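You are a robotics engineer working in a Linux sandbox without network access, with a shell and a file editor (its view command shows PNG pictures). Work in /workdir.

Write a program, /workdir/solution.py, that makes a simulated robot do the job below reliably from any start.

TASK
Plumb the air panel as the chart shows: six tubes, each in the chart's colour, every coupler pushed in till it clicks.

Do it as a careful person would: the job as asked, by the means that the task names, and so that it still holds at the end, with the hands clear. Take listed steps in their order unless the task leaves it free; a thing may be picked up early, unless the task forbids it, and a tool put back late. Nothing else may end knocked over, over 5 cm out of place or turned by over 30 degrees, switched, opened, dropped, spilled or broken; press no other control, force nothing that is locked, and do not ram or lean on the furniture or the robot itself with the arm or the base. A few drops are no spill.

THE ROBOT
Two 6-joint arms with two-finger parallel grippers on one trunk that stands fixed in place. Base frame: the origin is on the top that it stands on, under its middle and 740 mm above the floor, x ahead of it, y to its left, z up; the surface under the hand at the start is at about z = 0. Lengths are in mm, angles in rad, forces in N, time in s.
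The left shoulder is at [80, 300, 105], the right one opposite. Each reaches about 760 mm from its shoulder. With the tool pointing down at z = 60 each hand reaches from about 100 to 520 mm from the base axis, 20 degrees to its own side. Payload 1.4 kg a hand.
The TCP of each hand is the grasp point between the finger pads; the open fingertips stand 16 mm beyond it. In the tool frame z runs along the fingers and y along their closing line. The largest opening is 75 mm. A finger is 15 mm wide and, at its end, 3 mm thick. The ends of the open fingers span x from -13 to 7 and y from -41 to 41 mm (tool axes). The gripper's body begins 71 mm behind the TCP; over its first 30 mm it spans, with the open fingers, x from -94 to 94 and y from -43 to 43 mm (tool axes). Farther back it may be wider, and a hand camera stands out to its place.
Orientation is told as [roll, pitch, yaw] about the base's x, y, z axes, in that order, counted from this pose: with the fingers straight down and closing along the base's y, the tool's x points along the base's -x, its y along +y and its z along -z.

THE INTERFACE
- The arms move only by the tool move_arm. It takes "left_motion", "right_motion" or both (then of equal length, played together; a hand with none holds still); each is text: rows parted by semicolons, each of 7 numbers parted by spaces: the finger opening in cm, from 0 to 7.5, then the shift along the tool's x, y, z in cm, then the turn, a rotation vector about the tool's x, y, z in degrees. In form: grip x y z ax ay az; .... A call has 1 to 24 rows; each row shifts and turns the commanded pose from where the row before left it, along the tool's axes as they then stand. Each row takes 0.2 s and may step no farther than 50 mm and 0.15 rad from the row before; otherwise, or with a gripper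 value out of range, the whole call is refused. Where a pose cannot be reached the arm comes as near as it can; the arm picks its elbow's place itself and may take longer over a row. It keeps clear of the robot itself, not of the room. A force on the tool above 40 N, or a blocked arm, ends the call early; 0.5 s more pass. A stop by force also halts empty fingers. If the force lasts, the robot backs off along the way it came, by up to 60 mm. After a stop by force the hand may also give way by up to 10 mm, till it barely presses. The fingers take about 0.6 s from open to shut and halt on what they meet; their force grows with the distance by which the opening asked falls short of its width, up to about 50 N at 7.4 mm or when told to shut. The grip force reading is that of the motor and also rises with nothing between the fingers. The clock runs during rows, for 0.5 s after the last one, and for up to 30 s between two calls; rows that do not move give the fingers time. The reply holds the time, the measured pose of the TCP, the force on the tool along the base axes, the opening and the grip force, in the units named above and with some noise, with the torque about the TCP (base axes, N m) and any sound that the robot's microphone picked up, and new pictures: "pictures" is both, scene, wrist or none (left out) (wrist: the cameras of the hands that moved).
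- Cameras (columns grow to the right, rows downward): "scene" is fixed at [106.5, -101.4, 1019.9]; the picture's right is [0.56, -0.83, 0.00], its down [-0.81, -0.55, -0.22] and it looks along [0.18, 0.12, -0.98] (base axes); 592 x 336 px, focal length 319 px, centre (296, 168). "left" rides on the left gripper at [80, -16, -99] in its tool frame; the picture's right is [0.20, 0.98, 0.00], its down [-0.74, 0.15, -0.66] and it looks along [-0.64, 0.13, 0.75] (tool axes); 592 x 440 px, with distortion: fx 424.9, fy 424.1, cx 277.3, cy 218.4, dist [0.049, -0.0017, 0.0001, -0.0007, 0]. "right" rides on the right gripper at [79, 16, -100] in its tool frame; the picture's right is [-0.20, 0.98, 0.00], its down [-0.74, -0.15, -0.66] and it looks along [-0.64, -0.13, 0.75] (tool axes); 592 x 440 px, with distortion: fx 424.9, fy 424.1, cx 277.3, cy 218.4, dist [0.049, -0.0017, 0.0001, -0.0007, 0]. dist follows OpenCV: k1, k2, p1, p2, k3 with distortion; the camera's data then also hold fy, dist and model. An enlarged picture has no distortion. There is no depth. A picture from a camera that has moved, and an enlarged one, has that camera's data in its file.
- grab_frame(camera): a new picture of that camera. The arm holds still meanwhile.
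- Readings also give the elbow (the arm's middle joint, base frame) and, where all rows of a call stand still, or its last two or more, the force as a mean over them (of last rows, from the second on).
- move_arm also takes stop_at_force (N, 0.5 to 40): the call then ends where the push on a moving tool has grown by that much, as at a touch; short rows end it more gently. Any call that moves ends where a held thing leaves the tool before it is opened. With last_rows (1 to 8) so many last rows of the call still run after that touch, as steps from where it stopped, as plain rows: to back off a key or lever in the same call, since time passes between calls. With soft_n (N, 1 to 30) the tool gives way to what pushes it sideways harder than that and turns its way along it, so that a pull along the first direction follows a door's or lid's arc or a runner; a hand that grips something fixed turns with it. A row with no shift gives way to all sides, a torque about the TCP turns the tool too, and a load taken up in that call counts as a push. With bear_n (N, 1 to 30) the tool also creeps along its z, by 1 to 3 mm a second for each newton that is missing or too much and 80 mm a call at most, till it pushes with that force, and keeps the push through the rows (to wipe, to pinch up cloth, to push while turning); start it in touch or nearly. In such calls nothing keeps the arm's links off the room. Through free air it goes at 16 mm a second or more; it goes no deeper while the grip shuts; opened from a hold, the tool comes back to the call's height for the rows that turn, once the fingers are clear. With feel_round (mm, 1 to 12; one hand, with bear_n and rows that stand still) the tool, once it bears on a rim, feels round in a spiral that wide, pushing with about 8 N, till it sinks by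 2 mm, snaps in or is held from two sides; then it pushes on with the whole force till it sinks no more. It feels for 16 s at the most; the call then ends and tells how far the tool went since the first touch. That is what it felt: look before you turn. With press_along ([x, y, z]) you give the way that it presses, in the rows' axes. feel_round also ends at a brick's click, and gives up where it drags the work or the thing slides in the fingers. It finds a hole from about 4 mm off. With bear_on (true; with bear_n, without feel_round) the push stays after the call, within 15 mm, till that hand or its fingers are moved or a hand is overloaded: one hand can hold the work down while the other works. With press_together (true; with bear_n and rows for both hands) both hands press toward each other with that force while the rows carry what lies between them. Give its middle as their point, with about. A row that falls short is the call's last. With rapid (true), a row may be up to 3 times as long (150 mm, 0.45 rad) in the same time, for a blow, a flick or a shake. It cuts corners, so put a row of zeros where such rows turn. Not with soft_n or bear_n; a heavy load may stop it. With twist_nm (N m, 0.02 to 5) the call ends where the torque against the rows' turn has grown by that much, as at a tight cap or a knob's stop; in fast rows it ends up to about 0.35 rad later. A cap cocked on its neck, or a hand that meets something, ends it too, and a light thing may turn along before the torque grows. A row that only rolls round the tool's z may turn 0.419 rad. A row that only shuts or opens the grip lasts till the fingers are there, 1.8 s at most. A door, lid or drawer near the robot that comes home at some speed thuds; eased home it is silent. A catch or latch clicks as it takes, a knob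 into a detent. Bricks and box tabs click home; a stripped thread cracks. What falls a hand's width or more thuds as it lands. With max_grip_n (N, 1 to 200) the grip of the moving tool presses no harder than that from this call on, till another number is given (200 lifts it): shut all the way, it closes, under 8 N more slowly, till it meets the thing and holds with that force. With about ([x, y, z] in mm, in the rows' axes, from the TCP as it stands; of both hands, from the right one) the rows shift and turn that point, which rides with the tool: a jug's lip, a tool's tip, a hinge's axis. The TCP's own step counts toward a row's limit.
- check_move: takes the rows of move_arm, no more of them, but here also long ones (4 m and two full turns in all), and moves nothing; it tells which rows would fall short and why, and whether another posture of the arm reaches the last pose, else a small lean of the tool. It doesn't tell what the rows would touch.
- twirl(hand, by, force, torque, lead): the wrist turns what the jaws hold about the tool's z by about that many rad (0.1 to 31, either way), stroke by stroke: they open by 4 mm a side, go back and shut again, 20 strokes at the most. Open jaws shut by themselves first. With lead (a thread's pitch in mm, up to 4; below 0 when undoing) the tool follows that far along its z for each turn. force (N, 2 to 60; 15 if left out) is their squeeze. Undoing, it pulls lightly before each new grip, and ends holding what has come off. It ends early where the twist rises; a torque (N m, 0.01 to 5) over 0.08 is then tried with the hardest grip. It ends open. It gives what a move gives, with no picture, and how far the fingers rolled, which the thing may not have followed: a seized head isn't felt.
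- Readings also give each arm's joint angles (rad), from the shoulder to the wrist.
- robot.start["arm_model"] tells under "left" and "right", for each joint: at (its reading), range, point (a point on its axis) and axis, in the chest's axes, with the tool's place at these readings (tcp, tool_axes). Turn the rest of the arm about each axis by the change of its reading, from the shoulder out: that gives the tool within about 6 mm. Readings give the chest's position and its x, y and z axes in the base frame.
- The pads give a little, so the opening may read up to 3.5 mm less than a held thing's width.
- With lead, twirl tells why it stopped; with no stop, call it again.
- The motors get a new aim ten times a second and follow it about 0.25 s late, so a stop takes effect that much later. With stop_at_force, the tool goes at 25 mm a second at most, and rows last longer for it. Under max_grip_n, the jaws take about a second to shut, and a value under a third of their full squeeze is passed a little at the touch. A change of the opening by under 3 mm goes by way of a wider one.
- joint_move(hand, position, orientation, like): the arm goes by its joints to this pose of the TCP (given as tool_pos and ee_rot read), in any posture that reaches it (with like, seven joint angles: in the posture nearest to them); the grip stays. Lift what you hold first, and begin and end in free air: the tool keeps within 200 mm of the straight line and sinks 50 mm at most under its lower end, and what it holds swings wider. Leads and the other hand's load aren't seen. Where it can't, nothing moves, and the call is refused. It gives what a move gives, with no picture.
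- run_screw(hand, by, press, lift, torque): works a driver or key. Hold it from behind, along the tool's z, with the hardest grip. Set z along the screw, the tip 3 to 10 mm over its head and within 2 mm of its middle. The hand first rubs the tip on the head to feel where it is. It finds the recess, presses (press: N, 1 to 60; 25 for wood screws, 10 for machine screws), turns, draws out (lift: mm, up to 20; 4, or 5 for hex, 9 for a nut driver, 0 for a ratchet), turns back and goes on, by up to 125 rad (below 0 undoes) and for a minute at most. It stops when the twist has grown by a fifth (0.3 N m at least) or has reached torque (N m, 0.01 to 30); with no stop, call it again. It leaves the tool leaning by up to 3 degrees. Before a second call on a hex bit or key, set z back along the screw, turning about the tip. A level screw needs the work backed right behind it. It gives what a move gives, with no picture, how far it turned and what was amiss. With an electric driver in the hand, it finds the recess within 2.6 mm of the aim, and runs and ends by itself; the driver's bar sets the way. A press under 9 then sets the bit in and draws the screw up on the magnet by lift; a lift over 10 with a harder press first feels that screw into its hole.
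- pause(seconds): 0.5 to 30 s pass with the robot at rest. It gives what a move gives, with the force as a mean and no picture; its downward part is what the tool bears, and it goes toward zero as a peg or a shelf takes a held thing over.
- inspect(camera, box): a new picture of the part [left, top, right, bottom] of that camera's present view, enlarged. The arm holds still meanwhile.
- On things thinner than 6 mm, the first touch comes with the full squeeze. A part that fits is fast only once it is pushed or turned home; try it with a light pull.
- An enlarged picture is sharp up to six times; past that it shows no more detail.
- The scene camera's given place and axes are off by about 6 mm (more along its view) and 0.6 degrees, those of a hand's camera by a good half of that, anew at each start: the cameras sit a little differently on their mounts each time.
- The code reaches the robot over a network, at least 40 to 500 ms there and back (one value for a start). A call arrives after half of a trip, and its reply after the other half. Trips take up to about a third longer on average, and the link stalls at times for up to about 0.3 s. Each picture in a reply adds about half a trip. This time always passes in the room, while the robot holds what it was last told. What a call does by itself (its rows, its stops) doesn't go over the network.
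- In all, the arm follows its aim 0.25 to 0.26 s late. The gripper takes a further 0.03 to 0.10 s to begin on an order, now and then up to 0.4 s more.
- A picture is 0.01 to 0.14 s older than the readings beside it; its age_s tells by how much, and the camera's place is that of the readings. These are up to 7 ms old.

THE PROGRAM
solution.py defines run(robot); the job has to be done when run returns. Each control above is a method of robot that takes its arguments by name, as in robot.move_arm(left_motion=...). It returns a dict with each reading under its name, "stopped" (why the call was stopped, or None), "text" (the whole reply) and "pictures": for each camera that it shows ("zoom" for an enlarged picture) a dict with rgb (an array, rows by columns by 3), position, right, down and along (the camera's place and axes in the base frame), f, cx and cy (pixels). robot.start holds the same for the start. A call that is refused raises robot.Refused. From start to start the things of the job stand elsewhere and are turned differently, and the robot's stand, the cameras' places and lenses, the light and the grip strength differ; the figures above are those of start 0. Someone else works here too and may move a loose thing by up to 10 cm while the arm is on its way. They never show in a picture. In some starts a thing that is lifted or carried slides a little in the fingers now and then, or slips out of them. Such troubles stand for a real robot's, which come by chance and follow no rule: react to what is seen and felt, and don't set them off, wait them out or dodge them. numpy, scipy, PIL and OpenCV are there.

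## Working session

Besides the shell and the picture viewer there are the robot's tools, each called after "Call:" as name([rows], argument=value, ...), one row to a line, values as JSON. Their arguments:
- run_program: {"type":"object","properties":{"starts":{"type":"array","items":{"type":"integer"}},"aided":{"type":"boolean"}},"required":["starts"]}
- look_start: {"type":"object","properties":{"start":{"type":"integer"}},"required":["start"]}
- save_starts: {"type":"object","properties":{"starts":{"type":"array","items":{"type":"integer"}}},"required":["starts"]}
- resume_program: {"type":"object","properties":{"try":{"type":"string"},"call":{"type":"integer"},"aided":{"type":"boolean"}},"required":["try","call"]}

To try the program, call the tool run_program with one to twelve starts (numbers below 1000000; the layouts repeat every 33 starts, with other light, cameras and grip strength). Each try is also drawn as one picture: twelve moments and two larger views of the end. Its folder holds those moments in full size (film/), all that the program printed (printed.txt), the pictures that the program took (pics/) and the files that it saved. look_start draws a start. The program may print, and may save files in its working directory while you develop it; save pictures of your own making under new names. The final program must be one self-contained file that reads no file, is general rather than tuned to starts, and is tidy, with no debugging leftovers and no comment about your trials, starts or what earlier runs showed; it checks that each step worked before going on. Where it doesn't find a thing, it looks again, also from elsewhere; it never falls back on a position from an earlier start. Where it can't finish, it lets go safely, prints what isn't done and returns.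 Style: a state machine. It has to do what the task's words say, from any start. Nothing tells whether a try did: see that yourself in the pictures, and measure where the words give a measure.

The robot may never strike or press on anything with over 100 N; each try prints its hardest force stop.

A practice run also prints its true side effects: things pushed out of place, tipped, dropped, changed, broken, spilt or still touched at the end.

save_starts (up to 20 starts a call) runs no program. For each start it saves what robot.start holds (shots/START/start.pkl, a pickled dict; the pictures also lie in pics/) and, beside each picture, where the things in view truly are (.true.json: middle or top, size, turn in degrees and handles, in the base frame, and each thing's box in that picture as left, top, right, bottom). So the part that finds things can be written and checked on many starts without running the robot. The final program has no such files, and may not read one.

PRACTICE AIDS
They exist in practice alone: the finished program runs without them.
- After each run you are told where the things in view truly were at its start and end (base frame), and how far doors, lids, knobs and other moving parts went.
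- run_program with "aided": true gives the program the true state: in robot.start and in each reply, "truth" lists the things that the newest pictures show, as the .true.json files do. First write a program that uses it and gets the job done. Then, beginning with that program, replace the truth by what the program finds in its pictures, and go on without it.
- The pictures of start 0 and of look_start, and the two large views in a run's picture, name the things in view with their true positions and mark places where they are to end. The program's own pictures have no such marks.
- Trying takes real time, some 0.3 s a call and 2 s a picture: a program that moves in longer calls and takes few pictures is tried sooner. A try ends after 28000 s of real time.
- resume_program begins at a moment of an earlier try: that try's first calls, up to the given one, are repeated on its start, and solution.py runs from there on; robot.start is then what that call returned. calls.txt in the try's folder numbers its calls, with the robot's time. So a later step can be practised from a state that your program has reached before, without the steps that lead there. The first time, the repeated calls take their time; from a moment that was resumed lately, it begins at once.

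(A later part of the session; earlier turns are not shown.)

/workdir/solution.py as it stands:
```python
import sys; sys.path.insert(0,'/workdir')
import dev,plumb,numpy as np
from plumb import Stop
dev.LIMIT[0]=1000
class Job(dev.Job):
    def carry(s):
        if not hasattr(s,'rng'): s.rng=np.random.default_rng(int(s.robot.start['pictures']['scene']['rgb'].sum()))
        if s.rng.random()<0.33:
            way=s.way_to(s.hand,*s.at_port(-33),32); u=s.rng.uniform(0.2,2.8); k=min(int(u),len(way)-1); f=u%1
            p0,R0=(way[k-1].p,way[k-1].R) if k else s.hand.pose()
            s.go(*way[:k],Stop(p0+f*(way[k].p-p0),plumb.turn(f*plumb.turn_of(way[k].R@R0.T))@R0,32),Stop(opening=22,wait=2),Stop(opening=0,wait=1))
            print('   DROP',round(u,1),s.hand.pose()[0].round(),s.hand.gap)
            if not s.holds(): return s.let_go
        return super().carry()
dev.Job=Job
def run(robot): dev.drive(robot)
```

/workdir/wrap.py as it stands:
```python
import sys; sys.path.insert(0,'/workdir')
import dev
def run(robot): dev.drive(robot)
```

Call:
run_program(starts=[133,134,135,138,140,142,143,144,145,147], aided=true)

```text
start 133: the program ran to its end; ended at 383 s after 183 calls; force stops 0; side effects: none; picture: runs/027_start133/film.png
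truly, at the start (base frame, mm): black air tube middle [191.0, 269.0, 4.0]; black coupler middle [289.0, 316.0, 7.0], turned -82.0 degrees; black coupler middle [299.0, 253.0, 7.0], turned -82.0 degrees; blue air tube middle [263.0, 184.0, 4.0]; blue coupler middle [368.0, 214.0, 7.0], turned -91.0 degrees; blue coupler middle [367.0, 150.0, 7.0], turned -91.0 degrees; yellow air tube middle [228.0, 27.0, 4.0]; yellow coupler middle [317.0, 90.0, 7.0], turned -71.0 degrees; yellow coupler middle [338.0, 30.0, 7.0], turned -71.0 degrees; blue air tube middle [277.0, -92.0, 4.0]; blue coupler middle [358.0, -18.0, 7.0], turned -65.0 degrees; blue coupler middle [385.0, -76.0, 7.0], turned -65.0 degrees; yellow air tube middle [241.0, -131.0, 6.0]; yellow coupler middle [346.0, -123.0, 8.0], turned -107.0 degrees; yellow coupler middle [339.0, -190.0, 7.0], turned -107.0 degrees; black air tube middle [250.0, -365.0, 4.0]
truly, at the end (base frame, mm): black air tube middle [343.0, 195.0, 27.0]; black coupler middle [435.0, 300.0, 40.0], turned -90.0 degrees; black coupler middle [434.0, 90.0, 40.0], turned -90.0 degrees; blue air tube middle [339.0, 135.0, 20.0]; blue coupler middle [435.0, 220.0, 40.0], turned -90.0 degrees; blue coupler middle [434.0, 50.0, 39.0], turned -90.0 degrees; yellow air tube middle [337.0, 91.0, 23.0]; yellow coupler middle [435.0, 170.0, 40.0], turned -90.0 degrees; yellow coupler middle [435.0, 10.0, 40.0], turned -90.0 degrees; blue air tube middle [337.0, -110.0, 23.0]; blue coupler middle [435.0, -30.0, 40.0], turned -90.0 degrees; blue coupler middle [435.0, -190.0, 40.0], turned -90.0 degrees; yellow air tube middle [339.0, -154.0, 21.0]; yellow coupler middle [434.0, -70.0, 40.0], turned -90.0 degrees; yellow coupler middle [435.0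, -240.0, 40.0], turned -90.0 degrees; black air tube middle [343.0, -216.0, 26.0]
RESULT plugged 12 tries [2. 1. 1. 1. 1. 2. 1. 1. 2. 1. 1. 1.] calls 183 t 382.7 cpu 36

start 134: the program ran to its end; ended at 384 s after 184 calls; force stops 0; side effects: none; picture: runs/027_start134/film.png
truly, at the start (base frame, mm): black air tube middle [255.0, 311.0, 4.0]; black coupler middle [347.0, 370.0, 7.0], turned -74.0 degrees; black coupler middle [364.0, 309.0, 7.0], turned -74.0 degrees; blue air tube middle [271.0, 186.0, 4.0]; blue coupler middle [368.0, 237.0, 7.0], turned -79.0 degrees; blue coupler middle [380.0, 174.0, 7.0], turned -79.0 degrees; yellow air tube middle [273.0, 47.0, 4.0]; yellow coupler middle [381.0, 61.0, 7.0], turned -100.0 degrees; yellow coupler middle [371.0, -2.0, 7.0], turned -100.0 degrees; blue air tube middle [247.0, -77.0, 4.0]; blue coupler middle [354.0, -60.0, 7.0], turned -98.0 degrees; blue coupler middle [345.0, -124.0, 7.0], turned -98.0 degrees; yellow air tube middle [214.0, -217.0, 4.0]; yellow coupler middle [310.0, -166.0, 7.0], turned -79.0 degrees; yellow coupler middle [322.0, -229.0, 7.0], turned -79.0 degrees; black air tube middle [286.0, -393.0, 4.0]
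truly, at the end (base frame, mm): black air tube middle [344.0, 195.0, 26.0]; black coupler middle [435.0, 300.0, 40.0], turned -90.0 degrees; black coupler middle [435.0, 90.0, 40.0], turned -90.0 degrees; blue air tube middle [339.0, 135.0, 23.0]; blue coupler middle [435.0, 220.0, 40.0], turned -90.0 degrees; blue coupler middle [435.0, 50.0, 40.0], turned -90.0 degrees; yellow air tube middle [338.0, 88.0, 20.0]; yellow coupler middle [435.0, 170.0, 39.0], turned -89.0 degrees; yellow coupler middle [435.0, 10.0, 40.0], turned -90.0 degrees; blue air tube middle [338.0, -110.0, 21.0]; blue coupler middle [435.0, -30.0, 40.0], turned -90.0 degrees; blue coupler middle [435.0, -190.0, 40.0], turned -90.0 degrees; yellow air tube middle [338.0, -155.0, 23.0]; yellow coupler middle [434.0, -70.0, 40.0], turned -90.0 degrees; yellow coupler middle [435.0, -240.0, 40.0], turned -90.0 degrees; black air tube middle [344.0, -215.0, 26.0]
RESULT plugged 12 tries [1. 1. 1. 1. 1. 1. 2. 1. 1. 2. 3. 1.] calls 184 t 384.2 cpu 36

start 135: the program ran to its end; ended at 362 s after 199 calls; force stops 1, the hardest at 40 N; side effects: none; picture: runs/027_start135/film.png
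truly, at the start (base frame, mm): black air tube middle [302.0, 306.0, 4.0]; black coupler middle [408.0, 329.0, 7.0], turned -95.0 degrees; black coupler middle [403.0, 265.0, 7.0], turned -95.0 degrees; blue air tube middle [265.0, 168.0, 4.0]; blue coupler middle [374.0, 162.0, 7.0], turned -110.0 degrees; blue coupler middle [352.0, 102.0, 7.0], turned -110.0 degrees; yellow air tube middle [237.0, 35.0, 4.0]; yellow coupler middle [346.0, 44.0, 7.0], turned -103.0 degrees; yellow coupler middle [332.0, -19.0, 7.0], turned -103.0 degrees; blue air tube middle [279.0, -99.0, 4.0]; blue coupler middle [380.0, -59.0, 7.0], turned -85.0 degrees; blue coupler middle [386.0, -122.0, 7.0], turned -85.0 degrees; yellow air tube middle [223.0, -254.0, 4.0]; yellow coupler middle [330.0, -234.0, 7.0], turned -97.0 degrees; yellow coupler middle [323.0, -298.0, 7.0], turned -97.0 degrees; black air tube middle [286.0, -423.0, 4.0]
truly, at the end (base frame, mm): black air tube middle [344.0, 144.0, 27.0]; black coupler middle [435.0, 250.0, 40.0], turned -90.0 degrees; black coupler middle [435.0, 40.0, 40.0], turned -90.0 degrees; blue air tube middle [338.0, 85.0, 21.0]; blue coupler middle [435.0, 170.0, 40.0], turned -90.0 degrees; blue coupler middle [433.0, 0.0, 40.0], turned -90.0 degrees; yellow air tube middle [337.0, 40.0, 24.0]; yellow coupler middle [435.0, 120.0, 40.0], turned -90.0 degrees; yellow coupler middle [435.0, -40.0, 40.0], turned -90.0 degrees; blue air tube middle [338.0, -160.0, 21.0]; blue coupler middle [435.0, -80.0, 40.0], turned -90.0 degrees; blue coupler middle [435.0, -240.0, 40.0], turned -90.0 degrees; yellow air tube middle [339.0, -205.0, 22.0]; yellow coupler middle [435.0, -120.0, 40.0], turned -90.0 degrees; yellow coupler middle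 [435.0, -290.0, 40.0], turned -90.0 degrees; black air tube middle [314.0, -354.0, 19.0]
RESULT plugged 11 tries [1. 4. 1. 1. 1. 1. 1. 1. 9. 1. 1. 1.] calls 199 t 362.3 cpu 38

start 138: the program ran to its end; ended at 404 s after 232 calls; force stops 0; side effects: none; picture: runs/027_start138/film.png
truly, at the start (base frame, mm): black air tube middle [254.0, 271.0, 4.0]; black coupler middle [362.0, 280.0, 7.0], turned -102.0 degrees; black coupler middle [349.0, 218.0, 7.0], turned -102.0 degrees; blue air tube middle [192.0, 119.0, 4.0]; blue coupler middle [294.0, 157.0, 7.0], turned -87.0 degrees; blue coupler middle [298.0, 93.0, 7.0], turned -87.0 degrees; yellow air tube middle [229.0, -36.0, 4.0]; yellow coupler middle [312.0, 36.0, 7.0], turned -66.0 degrees; yellow coupler middle [338.0, -23.0, 7.0], turned -66.0 degrees; blue air tube middle [255.0, -125.0, 4.0]; blue coupler middle [356.0, -80.0, 7.0], turned -83.0 degrees; blue coupler middle [362.0, -144.0, 7.0], turned -84.0 degrees; yellow air tube middle [185.0, -163.0, 6.0]; yellow coupler middle [286.0, -114.0, 7.0], turned -78.0 degrees; yellow coupler middle [290.0, -178.0, 7.0], turned -80.0 degrees; black air tube middle [252.0, -347.0, 4.0]
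truly, at the end (base frame, mm): black air tube middle [344.0, 145.0, 27.0]; black coupler middle [434.0, 250.0, 40.0], turned -90.0 degrees; black coupler middle [435.0, 40.0, 40.0], turned -90.0 degrees; blue air tube middle [337.0, 84.0, 23.0]; blue coupler middle [434.0, 170.0, 40.0], turned -89.0 degrees; blue coupler middle [434.0, 0.0, 40.0], turned -90.0 degrees; yellow air tube middle [338.0, 40.0, 21.0]; yellow coupler middle [435.0, 120.0, 40.0], turned -90.0 degrees; blue air tube middle [340.0, -175.0, 21.0]; blue coupler middle [435.0, -240.0, 40.0], turned -90.0 degrees; yellow air tube middle [340.0, -194.0, 24.0]; yellow coupler middle [435.0, -120.0, 40.0], turned -90.0 degrees; yellow coupler middle [435.0, -290.0, 40.0], turned -90.0 degrees; black air tube middle [344.0, -265.0, 26.0]; black coupler middle [435.0, -160.0, 40.0], turned -89.0 degrees; black coupler middle [435.0, -370.0, 40.0], turned -90.0 degrees
RESULT plugged 12 tries [1. 1. 1. 1. 1. 3. 1. 2. 3. 1. 3. 1.] calls 232 t 403.5 cpu 47

start 140: the program ran to its end; ended at 358 s after 211 calls; force stops 0; side effects: none; picture: runs/027_start140/film.png
truly, at the start (base frame, mm): black air tube middle [253.0, 264.0, 4.0]; black coupler middle [362.0, 279.0, 7.0], turned -99.0 degrees; black coupler middle [351.0, 216.0, 7.0], turned -99.0 degrees; blue air tube middle [250.0, 133.0, 4.0]; blue coupler middle [353.0, 169.0, 7.0], turned -88.0 degrees; blue coupler middle [355.0, 105.0, 7.0], turned -88.0 degrees; yellow air tube middle [260.0, 20.0, 4.0]; yellow coupler middle [369.0, 25.0, 7.0], turned -105.0 degrees; yellow coupler middle [353.0, -37.0, 7.0], turned -105.0 degrees; blue air tube middle [249.0, -119.0, 4.0]; blue coupler middle [350.0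, -78.0, 7.0], turned -85.0 degrees; blue coupler middle [355.0, -141.0, 7.0], turned -85.0 degrees; yellow air tube middle [258.0, -219.0, 4.0]; yellow coupler middle [367.0, -229.0, 7.0], turned -112.0 degrees; yellow coupler middle [343.0, -289.0, 7.0], turned -112.0 degrees; black air tube middle [284.0, -411.0, 4.0]
truly, at the end (base frame, mm): black air tube middle [344.0, 144.0, 28.0]; black coupler middle [435.0, 250.0, 40.0], turned -90.0 degrees; black coupler middle [435.0, 40.0, 40.0], turned -90.0 degrees; blue air tube middle [339.0, 84.0, 22.0]; blue coupler middle [435.0, 170.0, 40.0], turned -90.0 degrees; blue coupler middle [435.0, 0.0, 40.0], turned -89.0 degrees; yellow air tube middle [337.0, 41.0, 23.0]; yellow coupler middle [435.0, 120.0, 40.0], turned -90.0 degrees; yellow coupler middle [435.0, -40.0, 40.0], turned -90.0 degrees; blue air tube middle [337.0, -160.0, 23.0]; blue coupler middle [435.0, -80.0, 40.0], turned -90.0 degrees; blue coupler middle [435.0, -240.0, 40.0], turned -90.0 degrees; yellow air tube middle [339.0, -205.0, 21.0]; yellow coupler middle [435.0, -120.0, 40.0], turned -90.0 degrees; yellow coupler middle [435.0, -290.0, 40.0], turned -90.0 degrees; black air tube middle [343.0, -265.0, 26.0]
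RESULT plugged 12 tries [1. 3. 1. 1. 1. 1. 1. 1. 2. 3. 1. 1.] calls 211 t 358.4 cpu 42

start 142: the program ran to its end; ended at 468 s after 230 calls; force stops 0; side effects: none; picture: runs/027_start142/film.png
truly, at the start (base frame, mm): black air tube middle [236.0, 366.0, 4.0]; black coupler middle [345.0, 371.0, 7.0], turned -105.0 degrees; black coupler middle [329.0, 309.0, 7.0], turned -105.0 degrees; blue air tube middle [254.0, 233.0, 4.0]; blue coupler middle [363.0, 237.0, 7.0], turned -105.0 degrees; blue coupler middle [346.0, 175.0, 7.0], turned -105.0 degrees; yellow air tube middle [227.0, 76.0, 4.0]; yellow coupler middle [335.0, 97.0, 7.0], turned -96.0 degrees; yellow coupler middle [328.0, 33.0, 7.0], turned -96.0 degrees; blue air tube middle [266.0, -40.0, 4.0]; blue coupler middle [370.0, -5.0, 7.0], turned -88.0 degrees; blue coupler middle [372.0, -69.0, 7.0], turned -88.0 degrees; yellow air tube middle [179.0, -204.0, 4.0]; yellow coupler middle [272.0, -146.0, 7.0], turned -76.0 degrees; yellow coupler middle [288.0, -208.0, 7.0], turned -76.0 degrees; black air tube middle [248.0, -374.0, 4.0]
truly, at the end (base frame, mm): black air tube middle [344.0, 194.0, 27.0]; black coupler middle [435.0, 300.0, 40.0], turned -90.0 degrees; black coupler middle [435.0, 90.0, 40.0], turned -90.0 degrees; blue air tube middle [339.0, 135.0, 21.0]; blue coupler middle [435.0, 220.0, 40.0], turned -90.0 degrees; blue coupler middle [435.0, 50.0, 40.0], turned -90.0 degrees; yellow air tube middle [337.0, 90.0, 23.0]; yellow coupler middle [435.0, 170.0, 40.0], turned -90.0 degrees; yellow coupler middle [435.0, 10.0, 40.0], turned -90.0 degrees; blue air tube middle [338.0, -109.0, 21.0]; blue coupler middle [435.0, -30.0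, 40.0], turned -91.0 degrees; blue coupler middle [435.0, -190.0, 40.0], turned -90.0 degrees; yellow air tube middle [339.0, -156.0, 24.0]; yellow coupler middle [435.0, -70.0, 40.0], turned -90.0 degrees; yellow coupler middle [435.0, -240.0, 40.0], turned -90.0 degrees; black air tube middle [344.0, -215.0, 27.0]
RESULT plugged 12 tries [1. 1. 3. 1. 2. 2. 1. 2. 1. 3. 1. 1.] calls 230 t 468.2 cpu 53

start 143: the program ran to its end; ended at 407 s after 226 calls; force stops 0; side effects: none; picture: runs/027_start143/film.png
truly, at the start (base frame, mm): black air tube middle [268.0, 252.0, 6.0]; black coupler middle [336.0, 336.0, 7.0], turned -58.0 degrees; black coupler middle [373.0, 284.0, 7.0], turned -57.0 degrees; blue air tube middle [237.0, 223.0, 5.0]; blue coupler middle [348.0, 227.0, 8.0], turned -109.0 degrees; blue coupler middle [328.0, 162.0, 7.0], turned -105.0 degrees; yellow air tube middle [237.0, 96.0, 4.0]; yellow coupler middle [342.0, 124.0, 7.0], turned -92.0 degrees; yellow coupler middle [340.0, 60.0, 7.0], turned -92.0 degrees; blue air tube middle [258.0, -4.0, 4.0]; blue coupler middle [369.0, -16.0, 7.0], turned -108.0 degrees; blue coupler middle [341.0, -69.0, 7.0], turned -110.0 degrees; yellow air tube middle [284.0, -117.0, 4.0]; yellow coupler middle [392.0, -122.0, 7.0], turned -107.0 degrees; yellow coupler middle [372.0, -183.0, 7.0], turned -109.0 degrees; black air tube middle [179.0, -364.0, 4.0]
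truly, at the end (base frame, mm): black air tube middle [347.0, 192.0, 36.0]; black coupler middle [435.0, 300.0, 40.0], turned -90.0 degrees; black coupler middle [435.0, 90.0, 40.0], turned -91.0 degrees; blue air tube middle [350.0, 129.0, 29.0]; blue coupler middle [435.0, 220.0, 40.0], turned -89.0 degrees; blue coupler middle [435.0, 50.0, 40.0], turned -90.0 degrees; yellow air tube middle [338.0, 88.0, 20.0]; yellow coupler middle [435.0, 170.0, 40.0], turned -90.0 degrees; yellow coupler middle [435.0, 10.0, 40.0], turned -90.0 degrees; blue air tube middle [339.0, -122.0, 23.0]; blue coupler middle [435.0, -30.0, 40.0], turned -90.0 degrees; blue coupler middle [435.0, -190.0, 39.0], turned -90.0 degrees; yellow air tube middle [341.0, -144.0, 23.0]; yellow coupler middle [435.0, -70.0, 40.0], turned -90.0 degrees; yellow coupler middle [435.0, -240.0, 40.0], turned -90.0 degrees; black air tube middle [343.0, -215.0, 27.0]
RESULT plugged 12 tries [2. 1. 3. 1. 1. 1. 2. 1. 1. 2. 2. 1.] calls 226 t 407.2 cpu 56

start 144: the program ran to its end; ended at 467 s after 210 calls; force stops 0; side effects: none; picture: runs/027_start144/film.png
truly, at the start (base frame, mm): black air tube middle [261.0, 385.0, 4.0]; black coupler middle [369.0, 369.0, 7.0], turned -116.0 degrees; black coupler middle [341.0, 311.0, 7.0], turned -116.0 degrees; blue air tube middle [248.0, 190.0, 4.0]; blue coupler middle [352.0, 223.0, 7.0], turned -89.0 degrees; blue coupler middle [353.0, 159.0, 7.0], turned -89.0 degrees; yellow air tube middle [229.0, 104.0, 4.0]; yellow coupler middle [338.0, 94.0, 7.0], turned -112.0 degrees; yellow coupler middle [314.0, 35.0, 7.0], turned -112.0 degrees; blue air tube middle [247.0, -6.0, 4.0]; blue coupler middle [356.0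, -18.0, 7.0], turned -114.0 degrees; blue coupler middle [330.0, -77.0, 7.0], turned -114.0 degrees; yellow air tube middle [279.0, -126.0, 4.0]; yellow coupler middle [388.0, -122.0, 7.0], turned -105.0 degrees; yellow coupler middle [371.0, -183.0, 7.0], turned -105.0 degrees; black air tube middle [182.0, -356.0, 4.0]
truly, at the end (base frame, mm): black air tube middle [344.0, 195.0, 26.0]; black coupler middle [435.0, 300.0, 40.0], turned -90.0 degrees; black coupler middle [435.0, 90.0, 40.0], turned -90.0 degrees; blue air tube middle [338.0, 135.0, 23.0]; blue coupler middle [435.0, 220.0, 40.0], turned -90.0 degrees; blue coupler middle [435.0, 50.0, 40.0], turned -90.0 degrees; yellow air tube middle [338.0, 89.0, 21.0]; yellow coupler middle [435.0, 170.0, 40.0], turned -90.0 degrees; yellow coupler middle [435.0, 10.0, 40.0], turned -90.0 degrees; blue air tube middle [339.0, -124.0, 24.0]; blue coupler middle [435.0, -30.0, 40.0], turned -90.0 degrees; blue coupler middle [435.0, -190.0, 40.0], turned -89.0 degrees; yellow air tube middle [340.0, -144.0, 23.0]; yellow coupler middle [435.0, -70.0, 40.0], turned -90.0 degrees; yellow coupler middle [434.0, -240.0, 40.0], turned -91.0 degrees; black air tube middle [344.0, -215.0, 28.0]
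RESULT plugged 12 tries [3. 1. 3. 1. 1. 1. 2. 1. 1. 1. 1. 2.] calls 210 t 466.3 cpu 43

start 145: the program ran to its end; ended at 366 s after 182 calls; force stops 0; side effects: none; picture: runs/027_start145/film.png
truly, at the start (base frame, mm): black air tube middle [288.0, 256.0, 6.0]; black coupler middle [371.0, 326.0, 7.0], turned -68.0 degrees; black coupler middle [397.0, 268.0, 7.0], turned -66.0 degrees; blue air tube middle [263.0, 230.0, 5.0]; blue coupler middle [371.0, 215.0, 8.0], turned -114.0 degrees; blue coupler middle [344.0, 158.0, 7.0], turned -113.0 degrees; yellow air tube middle [275.0, 35.0, 4.0]; yellow coupler middle [366.0, 95.0, 7.0], turned -74.0 degrees; yellow coupler middle [384.0, 33.0, 7.0], turned -74.0 degrees; blue air tube middle [254.0, -107.0, 4.0]; blue coupler middle [355.0, -66.0, 7.0], turned -85.0 degrees; blue coupler middle [360.0, -130.0, 7.0], turned -85.0 degrees; yellow air tube middle [283.0, -229.0, 4.0]; yellow coupler middle [379.0, -176.0, 7.0], turned -78.0 degrees; yellow coupler middle [392.0, -239.0, 7.0], turned -78.0 degrees; black air tube middle [282.0, -380.0, 4.0]
truly, at the end (base frame, mm): black air tube middle [349.0, 193.0, 35.0]; black coupler middle [435.0, 300.0, 40.0], turned -90.0 degrees; black coupler middle [435.0, 90.0, 40.0], turned -90.0 degrees; blue air tube middle [349.0, 129.0, 27.0]; blue coupler middle [435.0, 220.0, 40.0], turned -89.0 degrees; blue coupler middle [435.0, 50.0, 40.0], turned -90.0 degrees; yellow air tube middle [339.0, 84.0, 20.0]; yellow coupler middle [435.0, 170.0, 40.0], turned -90.0 degrees; yellow coupler middle [435.0, 10.0, 40.0], turned -90.0 degrees; blue air tube middle [337.0, -110.0, 23.0]; blue coupler middle [435.0, -30.0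, 40.0], turned -90.0 degrees; blue coupler middle [435.0, -190.0, 40.0], turned -90.0 degrees; yellow air tube middle [339.0, -154.0, 21.0]; yellow coupler middle [435.0, -70.0, 40.0], turned -90.0 degrees; yellow coupler middle [435.0, -240.0, 40.0], turned -90.0 degrees; black air tube middle [344.0, -214.0, 28.0]
RESULT plugged 12 tries [2. 1. 1. 1. 1. 1. 2. 1. 1. 1. 2. 1.] calls 182 t 366.2 cpu 34

start 147: the program ran to its end; ended at 484 s after 266 calls; force stops 0; side effects: none; picture: runs/027_start147/film.png
truly, at the start (base frame, mm): black air tube middle [180.0, 414.0, 4.0]; black coupler middle [288.0, 397.0, 7.0], turned -116.0 degrees; black coupler middle [259.0, 340.0, 7.0], turned -116.0 degrees; blue air tube middle [251.0, 261.0, 4.0]; blue coupler middle [349.0, 308.0, 7.0], turned -81.0 degrees; blue coupler middle [359.0, 245.0, 7.0], turned -81.0 degrees; yellow air tube middle [267.0, 171.0, 4.0]; yellow coupler middle [375.0, 189.0, 7.0], turned -97.0 degrees; yellow coupler middle [366.0, 126.0, 7.0], turned -97.0 degrees; blue air tube middle [293.0, 63.0, 4.0]; blue coupler middle [402.0, 56.0, 7.0], turned -111.0 degrees; blue coupler middle [379.0, -4.0, 7.0], turned -111.0 degrees; yellow air tube middle [240.0, -54.0, 4.0]; yellow coupler middle [347.0, -78.0, 7.0], turned -120.0 degrees; yellow coupler middle [315.0, -134.0, 7.0], turned -120.0 degrees; black air tube middle [261.0, -213.0, 4.0]
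truly, at the end (base frame, mm): black air tube middle [344.0, 295.0, 28.0]; black coupler middle [435.0, 400.0, 40.0], turned -90.0 degrees; black coupler middle [435.0, 190.0, 40.0], turned -90.0 degrees; blue air tube middle [339.0, 236.0, 21.0]; blue coupler middle [435.0, 320.0, 40.0], turned -90.0 degrees; blue coupler middle [435.0, 150.0, 40.0], turned -90.0 degrees; yellow air tube middle [337.0, 190.0, 24.0]; yellow coupler middle [435.0, 270.0, 40.0], turned -90.0 degrees; yellow coupler middle [435.0, 110.0, 40.0], turned -90.0 degrees; blue air tube middle [337.0, -11.0, 21.0]; blue coupler middle [433.0, 70.0, 40.0], turned -90.0 degrees; blue coupler middle [435.0, -90.0, 40.0], turned -91.0 degrees; yellow air tube middle [339.0, -55.0, 23.0]; yellow coupler middle [435.0, 30.0, 40.0], turned -90.0 degrees; yellow coupler middle [435.0, -140.0, 40.0], turned -90.0 degrees; black air tube middle [344.0, -115.0, 27.0]
RESULT plugged 12 tries [1. 1. 1. 1. 2. 4. 3. 1. 2. 2. 3. 1.] calls 266 t 484.3 cpu 70
```

```bash
cd /workdir && cp wrap.py solution.py; python3 brief.py 027_start135 | tail -22 | cut -c1-330; tail -5 runs/027_start135/log.txt | cut -c1-200; grep -h "DROP" runs/027*/log.txt | wc -l
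```

```text
[113 t=206] SIDE A H413,165/36(0.9,0.02) G z0.2 g12.9 DROP 1.1 [402. 158. 84.] 0.0 LOST 0.0
[120 t=217] let_go
[121 t=219] scan stock al424,317/-3 al417,254/-3 ul419,161/36(0.79,0.02) ar375,-369/11 ar391,-431/11
[124 t=226] SIDE A H419,164/37 G(-7,0,0) z1.4 g12.9 DROP 0.6 [406. 152. 59.] 0.0 LOST 0.0
[133 t=238] let_go
[134 t=240] scan stock al424,317/-3 al417,254/-3 ul411,152/33 ar375,-370/11 ar391,-432/11
[146 t=266] X H375,-372/14(0.91,0.0) G z-0.4 g12.9 DROP 1.5 [372. -281. 86.] 0.0 LOST 0.0
[153 t=277] let_go
[154 t=279] scan stock al424,319/-3 al417,255/-3 ar429,-311/15(0.61,0.03) ar392,-429/-17
[188 t=345] X H436,-295/-151(0.43,0.15)(-0.47,-0.4) none~ none~
[194 t=350] X
[194 t=350] X
[194 t=350] X
[194 t=350] X
[194 t=350] X
[194 t=350] X
[194 t=350] X
[194 t=350] check_ports
[196 t=355] scan stock ar331,99/127(0.61,0.02)
[199 t=362] finish
[199 t=362] report
Not done: the black tube is not plugged into X.
[199 t=362] choose 
[199 t=362] finish 
[199 t=362] report 
Not done: the black tube is not plugged into X.
RESULT plugged 11 tries [1. 4. 1. 1. 1. 1. 1. 1. 9. 1. 1. 1.] calls 199 t 362.3 cpu 38
53
```

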